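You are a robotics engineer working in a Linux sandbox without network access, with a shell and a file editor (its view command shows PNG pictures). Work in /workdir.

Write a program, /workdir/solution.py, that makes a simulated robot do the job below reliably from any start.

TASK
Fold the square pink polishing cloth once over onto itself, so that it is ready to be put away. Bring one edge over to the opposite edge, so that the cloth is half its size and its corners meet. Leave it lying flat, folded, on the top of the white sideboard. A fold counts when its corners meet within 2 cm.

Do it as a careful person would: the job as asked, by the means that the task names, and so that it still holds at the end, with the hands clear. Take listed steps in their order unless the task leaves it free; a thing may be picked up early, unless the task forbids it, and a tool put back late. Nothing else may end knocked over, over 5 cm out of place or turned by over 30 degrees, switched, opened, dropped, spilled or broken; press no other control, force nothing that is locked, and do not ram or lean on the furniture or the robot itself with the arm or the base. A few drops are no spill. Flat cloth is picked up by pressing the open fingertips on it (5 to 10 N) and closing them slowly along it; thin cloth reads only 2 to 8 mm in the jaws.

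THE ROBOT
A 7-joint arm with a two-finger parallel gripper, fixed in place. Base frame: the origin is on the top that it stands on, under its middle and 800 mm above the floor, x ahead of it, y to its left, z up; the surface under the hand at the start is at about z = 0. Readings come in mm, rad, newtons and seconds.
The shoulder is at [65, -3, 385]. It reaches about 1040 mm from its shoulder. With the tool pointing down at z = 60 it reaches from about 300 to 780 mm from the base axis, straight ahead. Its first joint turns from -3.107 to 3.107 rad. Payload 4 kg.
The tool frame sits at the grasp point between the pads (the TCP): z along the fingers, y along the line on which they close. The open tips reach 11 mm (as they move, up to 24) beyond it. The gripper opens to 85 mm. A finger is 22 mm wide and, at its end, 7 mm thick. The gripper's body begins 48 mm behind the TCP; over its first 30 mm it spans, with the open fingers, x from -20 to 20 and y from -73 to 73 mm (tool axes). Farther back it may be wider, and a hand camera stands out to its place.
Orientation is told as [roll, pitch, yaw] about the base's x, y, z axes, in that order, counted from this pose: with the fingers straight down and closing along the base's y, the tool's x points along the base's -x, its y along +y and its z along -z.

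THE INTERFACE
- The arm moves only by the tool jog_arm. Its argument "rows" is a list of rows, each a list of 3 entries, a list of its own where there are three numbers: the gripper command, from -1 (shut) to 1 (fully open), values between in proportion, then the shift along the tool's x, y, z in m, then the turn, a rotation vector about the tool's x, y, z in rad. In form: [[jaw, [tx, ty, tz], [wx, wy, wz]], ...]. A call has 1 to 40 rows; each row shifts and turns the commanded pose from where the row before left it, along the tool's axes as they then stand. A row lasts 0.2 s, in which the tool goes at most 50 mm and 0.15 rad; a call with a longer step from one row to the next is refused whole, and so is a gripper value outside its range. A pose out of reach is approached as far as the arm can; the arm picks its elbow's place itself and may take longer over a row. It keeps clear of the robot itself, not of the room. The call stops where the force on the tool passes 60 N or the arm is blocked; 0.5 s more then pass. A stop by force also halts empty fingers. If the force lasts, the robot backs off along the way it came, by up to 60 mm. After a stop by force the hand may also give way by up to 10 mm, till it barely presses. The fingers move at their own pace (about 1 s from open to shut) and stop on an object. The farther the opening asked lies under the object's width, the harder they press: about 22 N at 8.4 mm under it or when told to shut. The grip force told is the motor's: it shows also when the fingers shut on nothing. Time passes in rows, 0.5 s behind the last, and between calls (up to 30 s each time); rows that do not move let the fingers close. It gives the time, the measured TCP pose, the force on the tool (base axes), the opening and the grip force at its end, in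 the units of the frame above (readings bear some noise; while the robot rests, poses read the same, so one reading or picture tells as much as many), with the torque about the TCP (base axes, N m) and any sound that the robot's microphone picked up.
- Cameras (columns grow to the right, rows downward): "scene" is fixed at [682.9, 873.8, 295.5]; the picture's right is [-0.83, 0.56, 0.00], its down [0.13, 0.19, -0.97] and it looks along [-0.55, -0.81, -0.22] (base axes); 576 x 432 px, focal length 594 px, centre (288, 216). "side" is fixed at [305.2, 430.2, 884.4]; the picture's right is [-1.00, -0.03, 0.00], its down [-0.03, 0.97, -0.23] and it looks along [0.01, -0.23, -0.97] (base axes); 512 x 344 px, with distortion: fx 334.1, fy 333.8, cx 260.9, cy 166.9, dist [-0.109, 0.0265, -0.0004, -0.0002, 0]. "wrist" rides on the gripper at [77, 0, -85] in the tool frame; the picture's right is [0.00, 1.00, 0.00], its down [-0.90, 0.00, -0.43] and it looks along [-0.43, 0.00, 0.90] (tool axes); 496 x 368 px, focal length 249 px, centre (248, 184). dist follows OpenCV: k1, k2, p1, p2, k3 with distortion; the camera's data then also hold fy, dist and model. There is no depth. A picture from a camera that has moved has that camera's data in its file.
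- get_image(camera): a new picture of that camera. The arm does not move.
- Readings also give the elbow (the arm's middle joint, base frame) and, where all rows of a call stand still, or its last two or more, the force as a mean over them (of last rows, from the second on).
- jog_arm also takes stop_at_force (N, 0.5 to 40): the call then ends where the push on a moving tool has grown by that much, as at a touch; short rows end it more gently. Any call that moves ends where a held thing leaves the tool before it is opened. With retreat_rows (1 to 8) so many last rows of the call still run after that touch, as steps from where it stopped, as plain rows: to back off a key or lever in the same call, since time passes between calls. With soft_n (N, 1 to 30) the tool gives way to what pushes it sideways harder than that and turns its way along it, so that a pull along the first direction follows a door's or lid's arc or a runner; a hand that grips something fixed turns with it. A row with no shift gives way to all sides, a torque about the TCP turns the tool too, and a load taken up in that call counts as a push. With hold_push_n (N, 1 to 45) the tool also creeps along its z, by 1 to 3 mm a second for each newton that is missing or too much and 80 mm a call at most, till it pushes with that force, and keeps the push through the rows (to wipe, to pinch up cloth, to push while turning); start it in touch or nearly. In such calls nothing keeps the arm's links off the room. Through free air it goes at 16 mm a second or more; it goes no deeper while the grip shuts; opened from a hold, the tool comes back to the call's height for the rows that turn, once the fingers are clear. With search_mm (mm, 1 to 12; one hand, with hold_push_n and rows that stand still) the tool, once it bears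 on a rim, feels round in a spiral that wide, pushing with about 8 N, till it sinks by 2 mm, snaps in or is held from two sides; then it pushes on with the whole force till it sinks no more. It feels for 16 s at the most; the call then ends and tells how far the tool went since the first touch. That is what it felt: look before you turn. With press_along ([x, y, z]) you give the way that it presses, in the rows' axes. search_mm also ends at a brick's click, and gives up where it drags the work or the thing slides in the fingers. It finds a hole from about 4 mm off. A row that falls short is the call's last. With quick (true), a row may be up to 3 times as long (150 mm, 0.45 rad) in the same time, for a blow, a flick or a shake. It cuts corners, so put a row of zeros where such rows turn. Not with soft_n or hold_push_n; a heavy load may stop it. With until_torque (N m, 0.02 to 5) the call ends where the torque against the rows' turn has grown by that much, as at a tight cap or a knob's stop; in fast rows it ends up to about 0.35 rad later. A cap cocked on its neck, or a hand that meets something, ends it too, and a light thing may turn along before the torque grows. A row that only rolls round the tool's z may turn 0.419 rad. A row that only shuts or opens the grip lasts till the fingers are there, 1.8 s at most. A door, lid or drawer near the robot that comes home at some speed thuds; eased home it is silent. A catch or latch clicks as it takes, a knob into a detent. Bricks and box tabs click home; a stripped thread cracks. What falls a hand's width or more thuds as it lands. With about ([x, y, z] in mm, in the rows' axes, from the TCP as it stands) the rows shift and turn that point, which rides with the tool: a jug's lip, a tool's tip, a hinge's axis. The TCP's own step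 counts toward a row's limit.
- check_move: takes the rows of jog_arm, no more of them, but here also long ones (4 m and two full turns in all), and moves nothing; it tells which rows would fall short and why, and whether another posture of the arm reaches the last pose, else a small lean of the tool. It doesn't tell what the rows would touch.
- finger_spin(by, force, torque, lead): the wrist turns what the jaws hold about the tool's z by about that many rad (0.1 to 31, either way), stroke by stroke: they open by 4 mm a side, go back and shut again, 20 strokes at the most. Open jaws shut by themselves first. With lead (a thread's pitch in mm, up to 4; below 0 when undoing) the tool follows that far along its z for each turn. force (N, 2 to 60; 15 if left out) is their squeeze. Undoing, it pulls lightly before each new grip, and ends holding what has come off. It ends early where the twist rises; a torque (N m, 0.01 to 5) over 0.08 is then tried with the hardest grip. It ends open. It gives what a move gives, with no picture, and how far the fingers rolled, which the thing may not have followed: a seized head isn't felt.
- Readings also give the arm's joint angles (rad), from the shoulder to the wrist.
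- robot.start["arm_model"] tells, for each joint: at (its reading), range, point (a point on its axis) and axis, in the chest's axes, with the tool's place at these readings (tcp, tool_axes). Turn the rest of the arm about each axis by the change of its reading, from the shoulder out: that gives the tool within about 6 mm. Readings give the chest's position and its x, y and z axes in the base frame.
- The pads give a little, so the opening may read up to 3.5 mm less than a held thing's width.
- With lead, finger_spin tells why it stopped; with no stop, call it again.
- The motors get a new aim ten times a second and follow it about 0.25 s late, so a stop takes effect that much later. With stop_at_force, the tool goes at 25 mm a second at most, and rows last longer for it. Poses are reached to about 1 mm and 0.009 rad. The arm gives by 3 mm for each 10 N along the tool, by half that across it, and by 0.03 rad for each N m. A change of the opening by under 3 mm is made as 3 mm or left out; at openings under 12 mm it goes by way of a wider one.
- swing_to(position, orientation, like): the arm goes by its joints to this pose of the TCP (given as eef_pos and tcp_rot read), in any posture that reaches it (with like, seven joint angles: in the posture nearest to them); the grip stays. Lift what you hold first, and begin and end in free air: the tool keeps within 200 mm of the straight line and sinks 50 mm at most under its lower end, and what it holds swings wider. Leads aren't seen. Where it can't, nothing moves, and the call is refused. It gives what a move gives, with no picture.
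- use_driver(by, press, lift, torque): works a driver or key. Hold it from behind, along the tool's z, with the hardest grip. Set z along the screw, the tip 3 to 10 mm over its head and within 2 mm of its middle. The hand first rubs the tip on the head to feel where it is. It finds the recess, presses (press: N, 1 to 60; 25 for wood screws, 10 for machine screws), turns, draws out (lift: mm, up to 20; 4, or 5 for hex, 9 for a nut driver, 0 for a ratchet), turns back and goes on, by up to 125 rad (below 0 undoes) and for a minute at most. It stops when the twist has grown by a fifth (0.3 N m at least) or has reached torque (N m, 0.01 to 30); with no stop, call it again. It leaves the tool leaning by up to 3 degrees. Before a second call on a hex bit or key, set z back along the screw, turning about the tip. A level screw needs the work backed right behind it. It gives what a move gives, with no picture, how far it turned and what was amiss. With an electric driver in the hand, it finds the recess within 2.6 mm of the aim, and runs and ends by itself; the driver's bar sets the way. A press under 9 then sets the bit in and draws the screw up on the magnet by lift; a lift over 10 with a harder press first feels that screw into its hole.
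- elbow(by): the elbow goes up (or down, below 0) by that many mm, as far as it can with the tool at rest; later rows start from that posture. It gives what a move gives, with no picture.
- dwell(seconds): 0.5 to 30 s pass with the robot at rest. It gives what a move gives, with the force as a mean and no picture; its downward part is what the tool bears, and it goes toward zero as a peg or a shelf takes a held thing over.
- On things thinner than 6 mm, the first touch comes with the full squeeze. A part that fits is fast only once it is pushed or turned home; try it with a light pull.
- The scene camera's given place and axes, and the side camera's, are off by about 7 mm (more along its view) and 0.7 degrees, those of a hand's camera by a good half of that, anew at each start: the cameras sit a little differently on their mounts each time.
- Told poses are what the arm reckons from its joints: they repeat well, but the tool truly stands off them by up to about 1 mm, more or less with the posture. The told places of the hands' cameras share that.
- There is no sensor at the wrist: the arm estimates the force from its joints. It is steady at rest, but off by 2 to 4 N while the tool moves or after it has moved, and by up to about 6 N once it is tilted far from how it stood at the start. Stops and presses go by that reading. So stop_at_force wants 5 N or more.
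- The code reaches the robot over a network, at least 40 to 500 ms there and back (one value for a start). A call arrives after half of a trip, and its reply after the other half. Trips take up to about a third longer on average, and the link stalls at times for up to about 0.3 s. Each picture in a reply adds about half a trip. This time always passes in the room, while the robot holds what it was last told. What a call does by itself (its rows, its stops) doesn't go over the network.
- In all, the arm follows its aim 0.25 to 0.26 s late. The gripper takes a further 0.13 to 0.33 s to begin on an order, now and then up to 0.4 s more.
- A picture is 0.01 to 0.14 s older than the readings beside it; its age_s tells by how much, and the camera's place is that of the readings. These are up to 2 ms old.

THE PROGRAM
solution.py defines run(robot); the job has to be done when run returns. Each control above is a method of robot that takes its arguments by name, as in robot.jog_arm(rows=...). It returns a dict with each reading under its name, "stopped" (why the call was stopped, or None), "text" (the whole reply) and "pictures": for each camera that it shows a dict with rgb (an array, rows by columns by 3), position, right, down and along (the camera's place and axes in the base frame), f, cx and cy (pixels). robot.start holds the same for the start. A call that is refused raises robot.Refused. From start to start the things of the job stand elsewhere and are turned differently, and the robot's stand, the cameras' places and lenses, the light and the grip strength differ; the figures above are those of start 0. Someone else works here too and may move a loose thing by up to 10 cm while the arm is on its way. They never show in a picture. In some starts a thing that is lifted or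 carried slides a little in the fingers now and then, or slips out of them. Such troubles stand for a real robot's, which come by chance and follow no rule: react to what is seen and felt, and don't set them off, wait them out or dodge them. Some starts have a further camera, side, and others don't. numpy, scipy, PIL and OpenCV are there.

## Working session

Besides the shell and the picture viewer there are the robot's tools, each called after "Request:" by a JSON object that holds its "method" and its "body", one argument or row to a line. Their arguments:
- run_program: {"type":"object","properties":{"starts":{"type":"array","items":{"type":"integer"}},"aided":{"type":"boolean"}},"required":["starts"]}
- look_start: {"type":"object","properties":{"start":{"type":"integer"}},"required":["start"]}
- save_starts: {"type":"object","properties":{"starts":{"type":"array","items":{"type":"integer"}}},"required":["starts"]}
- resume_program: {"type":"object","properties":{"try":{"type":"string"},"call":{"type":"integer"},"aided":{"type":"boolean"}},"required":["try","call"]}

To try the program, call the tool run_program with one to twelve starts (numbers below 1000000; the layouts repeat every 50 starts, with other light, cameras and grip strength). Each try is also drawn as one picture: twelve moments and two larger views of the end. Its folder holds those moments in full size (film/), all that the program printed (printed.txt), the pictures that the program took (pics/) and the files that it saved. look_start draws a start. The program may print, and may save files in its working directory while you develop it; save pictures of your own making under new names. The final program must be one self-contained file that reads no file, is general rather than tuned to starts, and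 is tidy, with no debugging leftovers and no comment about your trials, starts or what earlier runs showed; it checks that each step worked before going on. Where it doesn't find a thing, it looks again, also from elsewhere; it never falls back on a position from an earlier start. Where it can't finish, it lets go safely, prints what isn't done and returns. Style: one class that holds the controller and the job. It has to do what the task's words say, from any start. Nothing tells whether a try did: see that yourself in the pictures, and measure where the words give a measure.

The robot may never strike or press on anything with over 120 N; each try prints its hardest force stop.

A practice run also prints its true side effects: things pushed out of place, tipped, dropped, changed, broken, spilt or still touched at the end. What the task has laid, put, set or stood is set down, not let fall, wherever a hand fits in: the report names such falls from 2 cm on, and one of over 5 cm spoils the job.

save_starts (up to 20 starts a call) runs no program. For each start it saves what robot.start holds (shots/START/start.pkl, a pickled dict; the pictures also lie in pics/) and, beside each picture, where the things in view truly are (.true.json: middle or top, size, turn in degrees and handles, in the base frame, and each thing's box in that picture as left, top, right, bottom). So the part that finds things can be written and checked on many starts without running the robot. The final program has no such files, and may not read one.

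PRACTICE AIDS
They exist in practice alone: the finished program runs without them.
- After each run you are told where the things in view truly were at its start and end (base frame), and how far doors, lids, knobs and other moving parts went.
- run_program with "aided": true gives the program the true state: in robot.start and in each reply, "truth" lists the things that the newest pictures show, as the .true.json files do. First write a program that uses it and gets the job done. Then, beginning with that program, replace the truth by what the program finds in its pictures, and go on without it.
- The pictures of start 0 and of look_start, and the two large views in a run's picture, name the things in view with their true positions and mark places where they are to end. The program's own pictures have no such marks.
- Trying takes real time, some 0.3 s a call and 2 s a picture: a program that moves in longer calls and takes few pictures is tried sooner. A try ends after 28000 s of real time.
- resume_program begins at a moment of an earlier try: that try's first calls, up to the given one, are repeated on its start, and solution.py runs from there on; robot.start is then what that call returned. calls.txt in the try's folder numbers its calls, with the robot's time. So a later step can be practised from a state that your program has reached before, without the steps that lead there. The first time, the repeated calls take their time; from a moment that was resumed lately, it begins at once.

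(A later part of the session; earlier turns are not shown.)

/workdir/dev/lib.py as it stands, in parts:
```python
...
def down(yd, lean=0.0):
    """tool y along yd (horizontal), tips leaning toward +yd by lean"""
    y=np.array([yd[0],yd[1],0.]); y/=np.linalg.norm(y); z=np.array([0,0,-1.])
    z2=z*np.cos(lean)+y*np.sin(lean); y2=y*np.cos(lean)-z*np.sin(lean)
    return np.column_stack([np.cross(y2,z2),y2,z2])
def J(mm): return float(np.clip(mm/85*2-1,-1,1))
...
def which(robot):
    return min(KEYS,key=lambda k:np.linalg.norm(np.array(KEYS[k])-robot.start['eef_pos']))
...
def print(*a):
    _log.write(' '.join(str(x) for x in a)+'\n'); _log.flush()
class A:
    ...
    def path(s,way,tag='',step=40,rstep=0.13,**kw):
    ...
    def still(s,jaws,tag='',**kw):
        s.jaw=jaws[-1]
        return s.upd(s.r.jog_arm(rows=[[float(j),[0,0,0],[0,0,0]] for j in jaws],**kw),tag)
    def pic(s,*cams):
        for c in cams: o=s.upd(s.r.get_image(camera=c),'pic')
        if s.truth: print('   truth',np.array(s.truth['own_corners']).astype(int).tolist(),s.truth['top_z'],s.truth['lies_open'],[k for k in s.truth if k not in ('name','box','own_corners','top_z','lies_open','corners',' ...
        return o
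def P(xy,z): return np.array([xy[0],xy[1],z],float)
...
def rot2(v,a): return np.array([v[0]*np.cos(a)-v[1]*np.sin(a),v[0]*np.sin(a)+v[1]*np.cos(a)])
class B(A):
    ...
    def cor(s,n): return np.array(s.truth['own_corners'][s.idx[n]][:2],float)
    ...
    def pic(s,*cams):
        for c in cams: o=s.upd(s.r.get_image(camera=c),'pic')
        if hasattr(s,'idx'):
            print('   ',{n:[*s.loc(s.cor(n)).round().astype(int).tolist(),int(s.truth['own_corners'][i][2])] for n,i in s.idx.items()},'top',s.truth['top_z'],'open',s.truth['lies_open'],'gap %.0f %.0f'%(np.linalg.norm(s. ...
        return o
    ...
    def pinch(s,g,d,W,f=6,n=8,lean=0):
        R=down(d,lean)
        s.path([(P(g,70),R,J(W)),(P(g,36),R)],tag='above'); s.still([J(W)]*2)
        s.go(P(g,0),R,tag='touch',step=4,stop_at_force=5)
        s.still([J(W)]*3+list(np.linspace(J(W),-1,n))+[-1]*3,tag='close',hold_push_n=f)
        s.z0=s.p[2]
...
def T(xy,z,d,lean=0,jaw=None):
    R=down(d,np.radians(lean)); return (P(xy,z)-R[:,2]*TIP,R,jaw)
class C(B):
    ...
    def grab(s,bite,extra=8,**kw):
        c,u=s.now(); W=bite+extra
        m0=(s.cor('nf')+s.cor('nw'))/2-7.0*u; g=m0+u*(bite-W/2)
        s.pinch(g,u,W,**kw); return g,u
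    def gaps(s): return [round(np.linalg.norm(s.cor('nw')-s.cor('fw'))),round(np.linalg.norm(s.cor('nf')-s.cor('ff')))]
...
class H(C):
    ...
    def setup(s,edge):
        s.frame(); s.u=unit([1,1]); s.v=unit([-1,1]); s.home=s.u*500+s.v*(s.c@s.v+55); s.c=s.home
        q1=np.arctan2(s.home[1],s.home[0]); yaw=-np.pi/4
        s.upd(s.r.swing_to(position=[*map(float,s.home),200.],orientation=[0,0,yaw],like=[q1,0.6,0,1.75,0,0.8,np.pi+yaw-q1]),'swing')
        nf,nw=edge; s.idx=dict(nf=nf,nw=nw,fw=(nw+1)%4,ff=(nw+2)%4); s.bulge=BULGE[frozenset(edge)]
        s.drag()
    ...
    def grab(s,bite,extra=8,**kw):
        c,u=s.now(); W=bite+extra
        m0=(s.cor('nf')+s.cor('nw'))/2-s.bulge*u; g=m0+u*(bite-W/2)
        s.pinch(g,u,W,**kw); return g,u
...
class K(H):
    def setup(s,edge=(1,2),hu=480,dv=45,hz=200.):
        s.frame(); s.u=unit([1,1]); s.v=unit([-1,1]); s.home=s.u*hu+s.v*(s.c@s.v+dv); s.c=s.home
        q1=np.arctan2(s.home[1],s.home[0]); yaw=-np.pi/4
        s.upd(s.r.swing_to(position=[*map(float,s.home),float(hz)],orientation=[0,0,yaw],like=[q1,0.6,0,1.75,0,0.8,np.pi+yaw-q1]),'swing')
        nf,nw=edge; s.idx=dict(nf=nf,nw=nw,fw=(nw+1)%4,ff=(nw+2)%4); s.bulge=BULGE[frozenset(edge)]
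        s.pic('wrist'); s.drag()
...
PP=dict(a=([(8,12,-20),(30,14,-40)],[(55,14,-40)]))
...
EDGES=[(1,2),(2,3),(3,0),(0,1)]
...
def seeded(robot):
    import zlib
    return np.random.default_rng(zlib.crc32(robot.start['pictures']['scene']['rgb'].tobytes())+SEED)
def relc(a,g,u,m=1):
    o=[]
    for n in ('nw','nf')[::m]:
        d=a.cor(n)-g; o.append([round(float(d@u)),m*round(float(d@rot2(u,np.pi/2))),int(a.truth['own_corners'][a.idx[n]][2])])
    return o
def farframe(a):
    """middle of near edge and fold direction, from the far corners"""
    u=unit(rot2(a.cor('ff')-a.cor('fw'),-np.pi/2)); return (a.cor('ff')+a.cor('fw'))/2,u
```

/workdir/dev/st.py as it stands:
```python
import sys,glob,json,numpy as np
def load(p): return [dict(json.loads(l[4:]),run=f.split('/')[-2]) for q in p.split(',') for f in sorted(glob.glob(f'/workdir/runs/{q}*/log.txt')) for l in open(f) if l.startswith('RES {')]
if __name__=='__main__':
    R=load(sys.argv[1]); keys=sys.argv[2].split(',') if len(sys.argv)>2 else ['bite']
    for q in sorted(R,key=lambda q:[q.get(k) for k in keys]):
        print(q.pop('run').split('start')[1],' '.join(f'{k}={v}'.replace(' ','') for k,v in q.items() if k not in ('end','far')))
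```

Request:
{"method": "run_program", "body": {
  "starts": [0,1,2,3,4,5,6,8],
  "aided": true
}}

```text
start 0: the program ran to its end; ended at 39 s after 27 calls; force stops 0; side effects: none; picture: runs/022_start0/film.png
truly, at the start (base frame, mm): polishing cloth middle [403.0, 273.0, 1.0], its own corners [[396.0, 448.0, 1.0], [233.0, 274.0, 1.0], [408.0, 107.0, 1.0], [571.0, 282.0, 1.0]], 100% lying open; sideboard top top [370.0, 266.0, 0.0], turned -135.0 degrees; top sideboard drawer middle [324.0, 313.0, -170.0], slid to 0.0 (shut 0.0, open 308.0)
truly, at the end (base frame, mm): polishing cloth middle [413.0, 380.0, 2.0], its own corners [[439.0, 533.0, 1.0], [379.0, 486.0, 12.0], [467.0, 266.0, 4.0], [540.0, 314.0, 1.0]], 65% lying open; sideboard top top [370.0, 266.0, 0.0], turned -135.0 degrees; second right findings cabinet drawer middle [664.0, 403.0, 175.0], slid to 0.0 (shut 0.0, open 125.0); third right findings cabinet drawer middle [664.0, 403.0, 102.0], slid to 0.0 (shut 0.0, open 125.0); top right findings cabinet drawer middle [664.0, 403.0, 248.0], slid to 0.0 (shut 0.0, open 125.0); bottom right findings cabinet drawer middle [664.0, 403.0, 29.0], slid to 0.0 (shut 0.0, open 125.0); second third findings cabinet drawer middle [733.0, 472.0, 175.0], slid to 0.0 (shut 0.0, open 125.0); third third findings cabinet drawer middle [733.0, 472.0, 102.0], slid to 0.0 (shut 0.0, open 125.0); top third findings cabinet drawer middle [733.0, 472.0, 248.0], slid to 0.0 (shut 0.0, open 125.0); top sideboard drawer middle [324.0, 313.0, -170.0], slid to 0.0 (shut 0.0, open 308.0); bottom third findings cabinet drawer middle [733.0, 472.0, 29.0], slid to 0.0 (shut 0.0, open 125.0); second second findings cabinet drawer middle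 [801.0, 540.0, 175.0], slid to 0.0 (shut 0.0, open 125.0); third second findings cabinet drawer middle [801.0, 540.0, 102.0], slid to 0.0 (shut 0.0, open 125.0); top second findings cabinet drawer middle [801.0, 540.0, 248.0], slid to 0.0 (shut 0.0, open 125.0); bottom second findings cabinet drawer middle [801.0, 540.0, 29.0], slid to 0.0 (shut 0.0, open 125.0)
truly, parts that move: top sideboard drawer slides from 0 (shut) to 308 (open) mm: 0 at the start, 0 to 0 on the way, 0 at the end; third right findings cabinet drawer slides from 0 (shut) to 125 (open) mm: 0 at the start, 0 to 0 on the way, 0 at the end; second right findings cabinet drawer slides from 0 (shut) to 125 (open) mm: 0 at the start, 0 to 0 on the way, 0 at the end; bottom right findings cabinet drawer slides from 0 (shut) to 125 (open) mm: 0 at the start, 0 to 0 on the way, 0 at the end; top right findings cabinet drawer slides from 0 (shut) to 125 (open) mm: 0 at the start, 0 to 0 on the way, 0 at the end; third third findings cabinet drawer slides from 0 (shut) to 125 (open) mm: 0 at the start, 0 to 0 on the way, 0 at the end; second third findings cabinet drawer slides from 0 (shut) to 125 (open) mm: 0 at the start, 0 to 0 on the way, 0 at the end; bottom third findings cabinet drawer slides from 0 (shut) to 125 (open) mm: 0 at the start, 0 to 0 on the way, 0 at the end

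start 1: the program ran to its end; ended at 39 s after 27 calls; force stops 0; side effects: none; picture: runs/022_start1/film.png
truly, at the start (base frame, mm): polishing cloth middle [474.0, 344.0, 1.0], its own corners [[467.0, 519.0, 1.0], [304.0, 345.0, 1.0], [479.0, 178.0, 1.0], [642.0, 352.0, 1.0]], 100% lying open; sideboard top top [441.0, 337.0, 0.0], turned -135.0 degrees; top sideboard drawer middle [394.0, 383.0, -170.0], slid to 0.0 (shut 0.0, open 308.0); second right findings cabinet drawer middle [735.0, 474.0, 175.0], slid to 0.0 (shut 0.0, open 125.0); top right findings cabinet drawer middle [735.0, 474.0, 248.0], slid to 0.0 (shut 0.0, open 125.0); third right findings cabinet drawer middle [735.0, 474.0, 102.0], slid to 0.0 (shut 0.0, open 125.0)
truly, at the end (base frame, mm): polishing cloth middle [418.0, 368.0, 5.0], its own corners [[389.0, 508.0, 1.0], [392.0, 490.0, 17.0], [501.0, 283.0, 4.0], [543.0, 322.0, 1.0]], 52% lying open; sideboard top top [441.0, 337.0, 0.0], turned -135.0 degrees; second right findings cabinet drawer middle [735.0, 474.0, 175.0], slid to 0.0 (shut 0.0, open 125.0); top sideboard drawer middle [394.0, 383.0, -170.0], slid to 0.0 (shut 0.0, open 308.0); third right findings cabinet drawer middle [735.0, 474.0, 102.0], slid to 0.0 (shut 0.0, open 125.0); top right findings cabinet drawer middle [735.0, 474.0, 248.0], slid to 0.0 (shut 0.0, open 125.0); bottom right findings cabinet drawer middle [735.0, 474.0, 29.0], slid to 0.0 (shut 0.0, open 125.0); second third findings cabinet drawer middle [803.0, 542.0, 175.0], slid to 0.0 (shut 0.0, open 125.0); third third findings cabinet drawer middle [803.0, 542.0, 102.0], slid to 0.0 (shut 0.0, open 125.0); top third findings cabinet drawer middle [803.0,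 542.0, 248.0], slid to 0.0 (shut 0.0, open 125.0); bottom third findings cabinet drawer middle [803.0, 542.0, 29.0], slid to 0.0 (shut 0.0, open 125.0)
truly, parts that move: top sideboard drawer slides from 0 (shut) to 308 (open) mm: 0 at the start, 0 to 0 on the way, 0 at the end; second right findings cabinet drawer slides from 0 (shut) to 125 (open) mm: 0 at the start, 0 to 0 on the way, 0 at the end; top right findings cabinet drawer slides from 0 (shut) to 125 (open) mm: 0 at the start, 0 to 0 on the way, 0 at the end; third right findings cabinet drawer slides from 0 (shut) to 125 (open) mm: 0 at the start, 0 to 0 on the way, 0 at the end; bottom right findings cabinet drawer slides from 0 (shut) to 125 (open) mm: 0 at the start, 0 to 0 on the way, 0 at the end; bottom third findings cabinet drawer slides from 0 (shut) to 125 (open) mm: 0 at the start, 0 to 0 on the way, 0 at the end; third third findings cabinet drawer slides from 0 (shut) to 125 (open) mm: 0 at the start, 0 to 0 on the way, 0 at the end; second third findings cabinet drawer slides from 0 (shut) to 125 (open) mm: 0 at the start, 0 to 0 on the way, 0 at the end

start 2: the program ran to its end; ended at 39 s after 27 calls; force stops 0; side effects: none; picture: runs/022_start2/film.png
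truly, at the start (base frame, mm): polishing cloth middle [474.0, 344.0, 1.0], its own corners [[467.0, 519.0, 1.0], [304.0, 345.0, 1.0], [479.0, 178.0, 1.0], [642.0, 352.0, 1.0]], 100% lying open; sideboard top top [441.0, 337.0, 0.0], turned -135.0 degrees; top sideboard drawer middle [394.0, 383.0, -170.0], slid to 0.0 (shut 0.0, open 308.0)
truly, at the end (base frame, mm): polishing cloth middle [419.0, 364.0, 5.0], its own corners [[380.0, 501.0, 1.0], [372.0, 414.0, 2.0], [512.0, 288.0, 4.0], [543.0, 322.0, 1.0]], 51% lying open; sideboard top top [441.0, 337.0, 0.0], turned -135.0 degrees; second right findings cabinet drawer middle [735.0, 474.0, 175.0], slid to 0.0 (shut 0.0, open 125.0); top sideboard drawer middle [394.0, 383.0, -170.0], slid to 0.0 (shut 0.0, open 308.0); third right findings cabinet drawer middle [735.0, 474.0, 102.0], slid to 0.0 (shut 0.0, open 125.0); top right findings cabinet drawer middle [735.0, 474.0, 248.0], slid to 0.0 (shut 0.0, open 125.0); bottom right findings cabinet drawer middle [735.0, 474.0, 29.0], slid to 0.0 (shut 0.0, open 125.0)
truly, parts that move: top sideboard drawer slides from 0 (shut) to 308 (open) mm: 0 at the start, 0 to 0 on the way, 0 at the end; third right findings cabinet drawer slides from 0 (shut) to 125 (open) mm: 0 at the start, 0 to 0 on the way, 0 at the end; second right findings cabinet drawer slides from 0 (shut) to 125 (open) mm: 0 at the start, 0 to 0 on the way, 0 at the end; bottom right findings cabinet drawer slides from 0 (shut) to 125 (open) mm: 0 at the start, 0 to 0 on the way, 0 at the end; top right findings cabinet drawer slides from 0 (shut) to 125 (open) mm: 0 at the start, 0 to 0 on the way, 0 at the end

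start 3: the program ran to its end; ended at 38 s after 27 calls; force stops 0; side effects: none; picture: runs/022_start3/film.png
truly, at the start (base frame, mm): polishing cloth middle [403.0, 344.0, 1.0], its own corners [[396.0, 519.0, 1.0], [233.0, 345.0, 1.0], [408.0, 178.0, 1.0], [571.0, 352.0, 1.0]], 100% lying open; sideboard top top [371.0, 337.0, 0.0], turned -135.0 degrees
truly, at the end (base frame, mm): polishing cloth middle [385.0, 393.0, 4.0], its own corners [[338.0, 524.0, 1.0], [334.0, 431.0, 2.0], [496.0, 335.0, 4.0], [507.0, 352.0, 1.0]], 49% lying open; sideboard top top [371.0, 337.0, 0.0], turned -135.0 degrees; second right findings cabinet drawer middle [664.0, 473.0, 175.0], slid to 0.0 (shut 0.0, open 125.0); third right findings cabinet drawer middle [664.0, 473.0, 102.0], slid to 0.0 (shut 0.0, open 125.0); top right findings cabinet drawer middle [664.0, 473.0, 248.0], slid to 0.0 (shut 0.0, open 125.0); bottom right findings cabinet drawer middle [664.0, 473.0, 29.0], slid to 0.0 (shut 0.0, open 125.0); top sideboard drawer middle [324.0, 383.0, -170.0], slid to 0.0 (shut 0.0, open 308.0); second third findings cabinet drawer middle [733.0, 542.0, 175.0], slid to 0.0 (shut 0.0, open 125.0); third third findings cabinet drawer middle [733.0, 542.0, 102.0], slid to 0.0 (shut 0.0, open 125.0); top third findings cabinet drawer middle [733.0, 542.0, 248.0], slid to 0.0 (shut 0.0, open 125.0); bottom third findings cabinet drawer middle [733.0, 542.0, 29.0], slid to 0.0 (shut 0.0, open 125.0)
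truly, parts that move: top sideboard drawer slides from 0 (shut) to 308 (open) mm: 0 at the start, 0 to 0 on the way, 0 at the end; third right findings cabinet drawer slides from 0 (shut) to 125 (open) mm: 0 at the start, 0 to 0 on the way, 0 at the end; second right findings cabinet drawer slides from 0 (shut) to 125 (open) mm: 0 at the start, 0 to 0 on the way, 0 at the end; bottom right findings cabinet drawer slides from 0 (shut) to 125 (open) mm: 0 at the start, 0 to 0 on the way, 0 at the end; top right findings cabinet drawer slides from 0 (shut) to 125 (open) mm: 0 at the start, 0 to 0 on the way, 0 at the end; third third findings cabinet drawer slides from 0 (shut) to 125 (open) mm: 0 at the start, 0 to 0 on the way, 0 at the end; second third findings cabinet drawer slides from 0 (shut) to 125 (open) mm: 0 at the start, 0 to 0 on the way, 0 at the end; bottom third findings cabinet drawer slides from 0 (shut) to 125 (open) mm: 0 at the start, 0 to 0 on the way, 0 at the end

start 4: the program ran to its end; ended at 52 s after 32 calls; force stops 0; side effects: none; picture: runs/022_start4/film.png
truly, at the start (base frame, mm): polishing cloth middle [439.0, 309.0, 1.0], its own corners [[431.0, 484.0, 1.0], [268.0, 309.0, 1.0], [443.0, 143.0, 1.0], [606.0, 317.0, 1.0]], 100% lying open; sideboard top top [406.0, 301.0, 0.0], turned -135.0 degrees
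truly, at the end (base frame, mm): polishing cloth middle [410.0, 382.0, 4.0], its own corners [[405.0, 278.0, 8.0], [536.0, 313.0, 1.0], [414.0, 522.0, 1.0], [406.0, 492.0, 13.0]], 58% lying open; sideboard top top [406.0, 301.0, 0.0], turned -135.0 degrees; second right findings cabinet drawer middle [700.0, 438.0, 175.0], slid to 0.0 (shut 0.0, open 125.0); third right findings cabinet drawer middle [700.0, 438.0, 102.0], slid to 0.0 (shut 0.0, open 125.0); top right findings cabinet drawer middle [700.0, 438.0, 248.0], slid to 0.0 (shut 0.0, open 125.0); bottom right findings cabinet drawer middle [700.0, 438.0, 29.0], slid to 0.0 (shut 0.0, open 125.0); top sideboard drawer middle [359.0, 348.0, -170.0], slid to 0.0 (shut 0.0, open 308.0); second third findings cabinet drawer middle [768.0, 507.0, 175.0], slid to 0.0 (shut 0.0, open 125.0); third third findings cabinet drawer middle [768.0, 507.0, 102.0], slid to 0.0 (shut 0.0, open 125.0); top third findings cabinet drawer middle [768.0, 507.0, 248.0], slid to 0.0 (shut 0.0, open 125.0); bottom third findings cabinet drawer middle [768.0, 507.0, 29.0], slid to 0.0 (shut 0.0, open 125.0)
truly, parts that move: top sideboard drawer slides from 0 (shut) to 308 (open) mm: 0 at the start, 0 to 0 on the way, 0 at the end; third right findings cabinet drawer slides from 0 (shut) to 125 (open) mm: 0 at the start, 0 to 0 on the way, 0 at the end; second right findings cabinet drawer slides from 0 (shut) to 125 (open) mm: 0 at the start, 0 to 0 on the way, 0 at the end; bottom right findings cabinet drawer slides from 0 (shut) to 125 (open) mm: 0 at the start, 0 to 0 on the way, 0 at the end; top right findings cabinet drawer slides from 0 (shut) to 125 (open) mm: 0 at the start, 0 to 0 on the way, 0 at the end; third third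 findings cabinet drawer slides from 0 (shut) to 125 (open) mm: 0 at the start, 0 to 0 on the way, 0 at the end; second third findings cabinet drawer slides from 0 (shut) to 125 (open) mm: 0 at the start, 0 to 0 on the way, 0 at the end; bottom third findings cabinet drawer slides from 0 (shut) to 125 (open) mm: 0 at the start, 0 to 0 on the way, 0 at the end

start 5: the program ran to its end; ended at 54 s after 32 calls; force stops 0; side effects: none; picture: runs/022_start5/film.png
truly, at the start (base frame, mm): polishing cloth middle [439.0, 379.0, 1.0], its own corners [[432.0, 554.0, 1.0], [268.0, 380.0, 1.0], [443.0, 213.0, 1.0], [606.0, 388.0, 1.0]], 100% lying open; sideboard top top [406.0, 372.0, 0.0], turned -135.0 degrees; top sideboard drawer middle [359.0, 419.0, -170.0], slid to 0.0 (shut 0.0, open 308.0)
truly, at the end (base frame, mm): polishing cloth middle [385.0, 407.0, 3.0], its own corners [[513.0, 357.0, 1.0], [504.0, 349.0, 1.0], [346.0, 532.0, 1.0], [348.0, 439.0, 7.0]], 51% lying open; sideboard top top [406.0, 372.0, 0.0], turned -135.0 degrees; second right findings cabinet drawer middle [700.0, 509.0, 175.0], slid to 0.0 (shut 0.0, open 125.0); third right findings cabinet drawer middle [700.0, 509.0, 102.0], slid to 0.0 (shut 0.0, open 125.0); top right findings cabinet drawer middle [700.0, 509.0, 248.0], slid to 0.0 (shut 0.0, open 125.0); bottom right findings cabinet drawer middle [700.0, 509.0, 29.0], slid to 0.0 (shut 0.0, open 125.0); second third findings cabinet drawer middle [768.0, 577.0, 175.0], slid to 0.0 (shut 0.0, open 125.0); third third findings cabinet drawer middle [768.0, 577.0, 102.0], slid to 0.0 (shut 0.0, open 125.0); top third findings cabinet drawer middle [768.0, 577.0, 248.0], slid to 0.0 (shut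 0.0, open 125.0); bottom third findings cabinet drawer middle [768.0, 577.0, 29.0], slid to 0.0 (shut 0.0, open 125.0)
truly, parts that move: top sideboard drawer slides from 0 (shut) to 308 (open) mm: 0 at the start, 0 to 0 on the way, 0 at the end; third right findings cabinet drawer slides from 0 (shut) to 125 (open) mm: 0 at the start, 0 to 0 on the way, 0 at the end; second right findings cabinet drawer slides from 0 (shut) to 125 (open) mm: 0 at the start, 0 to 0 on the way, 0 at the end; bottom right findings cabinet drawer slides from 0 (shut) to 125 (open) mm: 0 at the start, 0 to 0 on the way, 0 at the end; top right findings cabinet drawer slides from 0 (shut) to 125 (open) mm: 0 at the start, 0 to 0 on the way, 0 at the end; bottom third findings cabinet drawer slides from 0 (shut) to 125 (open) mm: 0 at the start, 0 to 0 on the way, 0 at the end; third third findings cabinet drawer slides from 0 (shut) to 125 (open) mm: 0 at the start, 0 to 0 on the way, 0 at the end; second third findings cabinet drawer slides from 0 (shut) to 125 (open) mm: 0 at the start, 0 to 0 on the way, 0 at the end

start 6: the program ran to its end; ended at 40 s after 27 calls; force stops 0; side effects: none; picture: runs/022_start6/film.png
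truly, at the start (base frame, mm): polishing cloth middle [439.0, 309.0, 1.0], its own corners [[431.0, 484.0, 1.0], [268.0, 309.0, 1.0], [443.0, 143.0, 1.0], [606.0, 317.0, 1.0]], 100% lying open; sideboard top top [406.0, 301.0, 0.0], turned -135.0 degrees
truly, at the end (base frame, mm): polishing cloth middle [431.0, 356.0, 3.0], its own corners [[572.0, 337.0, 1.0], [381.0, 481.0, 1.0], [343.0, 440.0, 4.0], [552.0, 336.0, 16.0]], 53% lying open; sideboard top top [406.0, 301.0, 0.0], turned -135.0 degrees; bottom right findings cabinet drawer middle [700.0, 438.0, 29.0], slid to 0.0 (shut 0.0, open 125.0); top sideboard drawer middle [359.0, 348.0, -170.0], slid to 0.0 (shut 0.0, open 308.0)
truly, parts that move: top sideboard drawer slides from 0 (shut) to 308 (open) mm: 0 at the start, 0 to 0 on the way, 0 at the end; bottom right findings cabinet drawer slides from 0 (shut) to 125 (open) mm: 0 at the start, 0 to 0 on the way, 0 at the end

start 8: the program ran to its end; ended at 38 s after 27 calls; force stops 0; side effects: none; picture: runs/022_start8/film.png
truly, at the start (base frame, mm): polishing cloth middle [474.0, 344.0, 1.0], its own corners [[467.0, 519.0, 1.0], [304.0, 345.0, 1.0], [479.0, 178.0, 1.0], [642.0, 352.0, 1.0]], 100% lying open; sideboard top top [441.0, 337.0, 0.0], turned -135.0 degrees; top sideboard drawer middle [394.0, 383.0, -170.0], slid to 0.0 (shut 0.0, open 308.0)
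truly, at the end (base frame, mm): polishing cloth middle [429.0, 355.0, 4.0], its own corners [[333.0, 410.0, 1.0], [550.0, 332.0, 20.0], [551.0, 310.0, 1.0], [385.0, 482.0, 1.0]], 50% lying open; sideboard top top [441.0, 337.0, 0.0], turned -135.0 degrees; second right findings cabinet drawer middle [735.0, 474.0, 175.0], slid to 0.0 (shut 0.0, open 125.0); third right findings cabinet drawer middle [735.0, 474.0, 102.0], slid to 0.0 (shut 0.0, open 125.0); top right findings cabinet drawer middle [735.0, 474.0, 248.0], slid to 0.0 (shut 0.0, open 125.0); bottom right findings cabinet drawer middle [735.0, 474.0, 29.0], slid to 0.0 (shut 0.0, open 125.0); second third findings cabinet drawer middle [803.0, 542.0, 175.0], slid to 0.0 (shut 0.0, open 125.0); top third findings cabinet drawer middle [803.0, 542.0, 248.0], slid to 0.0 (shut 0.0, open 125.0)
truly, parts that move: top sideboard drawer slides from 0 (shut) to 308 (open) mm: 0 at the start, 0 to 0 on the way, 0 at the end; third right findings cabinet drawer slides from 0 (shut) to 125 (open) mm: 0 at the start, 0 to 0 on the way, 0 at the end; second right findings cabinet drawer slides from 0 (shut) to 125 (open) mm: 0 at the start, 0 to 0 on the way, 0 at the end; bottom right findings cabinet drawer slides from 0 (shut) to 125 (open) mm: 0 at the start, 0 to 0 on the way, 0 at the end; top right findings cabinet drawer slides from 0 (shut) to 125 (open) mm: 0 at the start, 0 to 0 on the way, 0 at the end; second third findings cabinet drawer slides from 0 (shut) to 125 (open) mm: 0 at the start, 0 to 0 on the way, 0 at the end; top third findings cabinet drawer slides from 0 (shut) to 125 (open) mm: 0 at the start, 0 to 0 on the way, 0 at the end
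```

```bash
cd /workdir; python3 dev/st.py 022 e,off; grep -h -o "elbow v [-0-9]*" runs/022*/log.txt | sort -k3 -n | head -2; AT='[350,340,15.]' python3 dev/ms.py 022 scene 260
```

```text
3 e=0 off=25 w=1.5 A=[[1,-139,32],[-12,73,2]] B=[[70,-140,6],[1,52,1]] C=[[98,-140,2],[29,42,3]] D=[[138,-139,3],[70,42,10]] E=[[206,-140,4],[162,40,5]] g=[20,93] top=27.0
2 e=0 off=45 w=1.6 A=[[-2,-161,26],[-7,45,1]] B=[[68,-162,5],[11,29,1]] C=[[93,-162,2],[39,27,7]] D=[[134,-162,3],[76,31,11]] E=[[182,-159,4],[169,37,3]] g=[46,87] top=35.0
1 e=0 off=70 w=2.2 A=[[-8,-184,19],[4,29,27]] B=[[57,-187,20],[50,38,36]] C=[[91,-186,2],[77,42,34]] D=[[130,-186,3],[109,41,30]] E=[[171,-180,4],[210,43,19]] g=[57,18] top=35.0
0 e=0 off=100 w=1.5 A=[[-9,-213,10],[25,20,13]] B=[[7,-210,30],[53,20,16]] C=[[72,-215,3],[82,20,19]] D=[[114,-215,2],[122,20,19]] E=[[136,-198,4],[220,19,5]] g=[87,76] top=16.0
6 e=1 off=70 w=1.6 A=[[-7,-184,15],[19,36,33]] B=[[61,-185,2],[52,40,32]] C=[[87,-186,2],[76,40,34]] D=[[124,-186,3],[111,40,30]] E=[[176,-181,4],[211,42,14]] g=[56,20] top=25.0
5 e=2 off=45 w=1.5 A=[[-4,-155,37],[-6,44,16]] B=[[71,-158,1],[15,32,24]] C=[[105,-157,2],[46,17,25]] D=[[147,-156,2],[84,15,26]] E=[[230,-159,1],[174,13,22]] g=[12,93] top=18.0
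4 e=2 off=70 w=1.4 A=[[-16,-182,8],[23,23,40]] B=[[-9,-179,21],[54,23,43]] C=[[57,-185,1],[80,25,45]] D=[[59,-170,1],[110,24,40]] E=[[99,-117,14],[200,28,24]] g=[136,31] top=24.0
8 e=3 off=70 w=1.6 A=[[-11,-184,26],[1,23,27]] B=[[74,-185,1],[39,43,19]] C=[[103,-186,2],[68,40,21]] D=[[124,-185,1],[103,39,15]] E=[[135,-165,1],[196,40,2]] g=[89,22] top=22.0
elbow v -125
elbow v -124
```

View /workdir/pics/m.png

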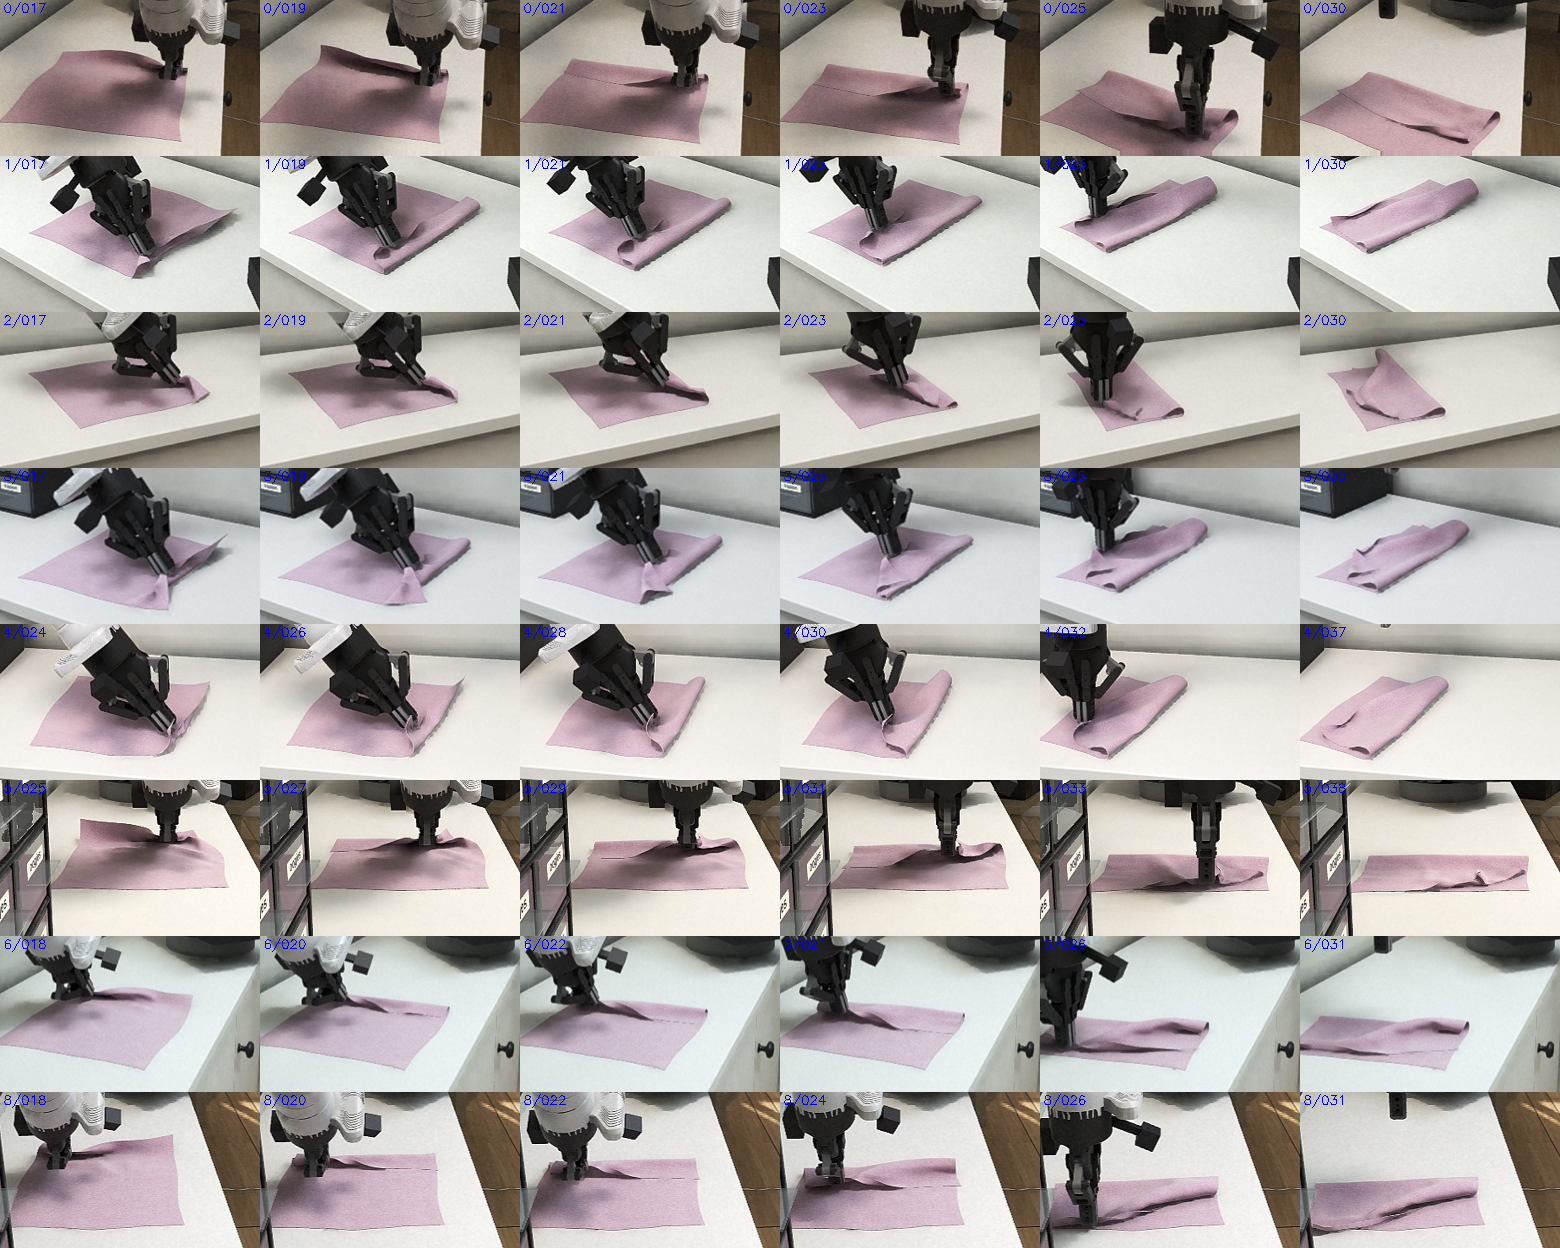

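```bash
cd /workdir; cat > dev/e19.py <<'E'
SEED=19
def run(robot):
    r=seeded(robot); k=which(robot)
    q={0:dict(e=0,mode='o',S=85),1:dict(e=1,mode='o',S=85),2:dict(e=2,mode='o',S=60),3:dict(e=3,mode='o',S=60),
       4:dict(e=0,mode='m',S=90,zg=4),5:dict(e=2,mode='m',S=90,zg=4),6:dict(e=1,mode='m',S=90,zg=4),8:dict(e=3,mode='n',S=90,zg=0)}[k]
    a=K(robot); a.setup(edge=EDGES[q['e']],hu=500,hz=110); m=1 if q['e']%2==0 else -1
    hard,easy=('nf','nw')[::m]
    go=lambda pts,**kw:a.path([T(g+u*x,h,u,l) for x,h,l in pts],step=8,**kw)
    back=[(35,20,-25),(5,16,0),(-15,10,8),(-25,5,8)]
    def away(): a.still([J(25)]*3); a.go(P(a.p,70),down(u)); a.go(P(a.home-u*60,130)); a.pic('wrist','scene')
    if q['mode']=='m':
        g,u=a.grab(21.5,8,off=-5*m); go([(-5,10,0),(-15,6,0)]); away()
    F,u=farframe(a); v=rot2(u,np.pi/2)
    g=a.cor(hard)-v*m*20+u*(21.5-15-a.bulge*0.3)
    a.pinch(g,u,30); q['w']=a.last['width']
    go([(8,12,-20),(30,14,-40),(q['S'],14,-40)]); a.pic('scene'); q['H']=relc(a,g,u,m)
    if q['mode']=='o':
        go(back); away(); q['H2']=relc(a,g,u,m)
        g,u=a.grab(21.5,8,off=-3*m); q['w2']=a.last['width']
        go(PP['a'][0]); a.pic('scene'); q['A']=relc(a,g,u,m)
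        go(PP['a'][1]); a.pic('scene'); q['B']=relc(a,g,u,m)
        go([(85,16,-35),(125,16,-20)]); far=((a.cor('fw')+a.cor('ff'))/2-g)@u-6; go([(175,14,0),(far,6,0)])
    else:
        go([(q['S']+3,7,-30)]); away(); q['H2']=relc(a,g,u,m)
        F,u=farframe(a); g=(a.cor('nf')+a.cor('nw'))/2+u*(a.bulge-(7 if q['mode']=='n' else 10))
        if q['zg']:
            a.path([(P(g,70),down(u),J(40)),(P(g,24.5+q['zg']),None)],step=15); a.pic('wrist'); a.still(list(np.linspace(J(40),-1,8))+[-1]*3)
        else: a.pinch(g,u,30,f=3)
        q['w2']=a.last['width']; a.pic('wrist','scene')
        go([(5,14,-10),(30,16,-20)]); a.pic('scene'); q['B']=relc(a,g,u,m)
        far=((a.cor('fw')+a.cor('ff'))/2-g)@u-6; go([(far-40,14,0),(far,6,0)])
    a.still([J(30)]*3); a.go(P(a.p,100),jaw=-1); a.go(P(a.home+u*60,160)); a.pic('wrist','scene'); q['g']=a.gaps()[::m]; q['top']=a.truth['top_z']
    print('RES',json.dumps(q))
E
cat dev/lib.py dev/e19.py > solution.py
```

```text
(no output)
```

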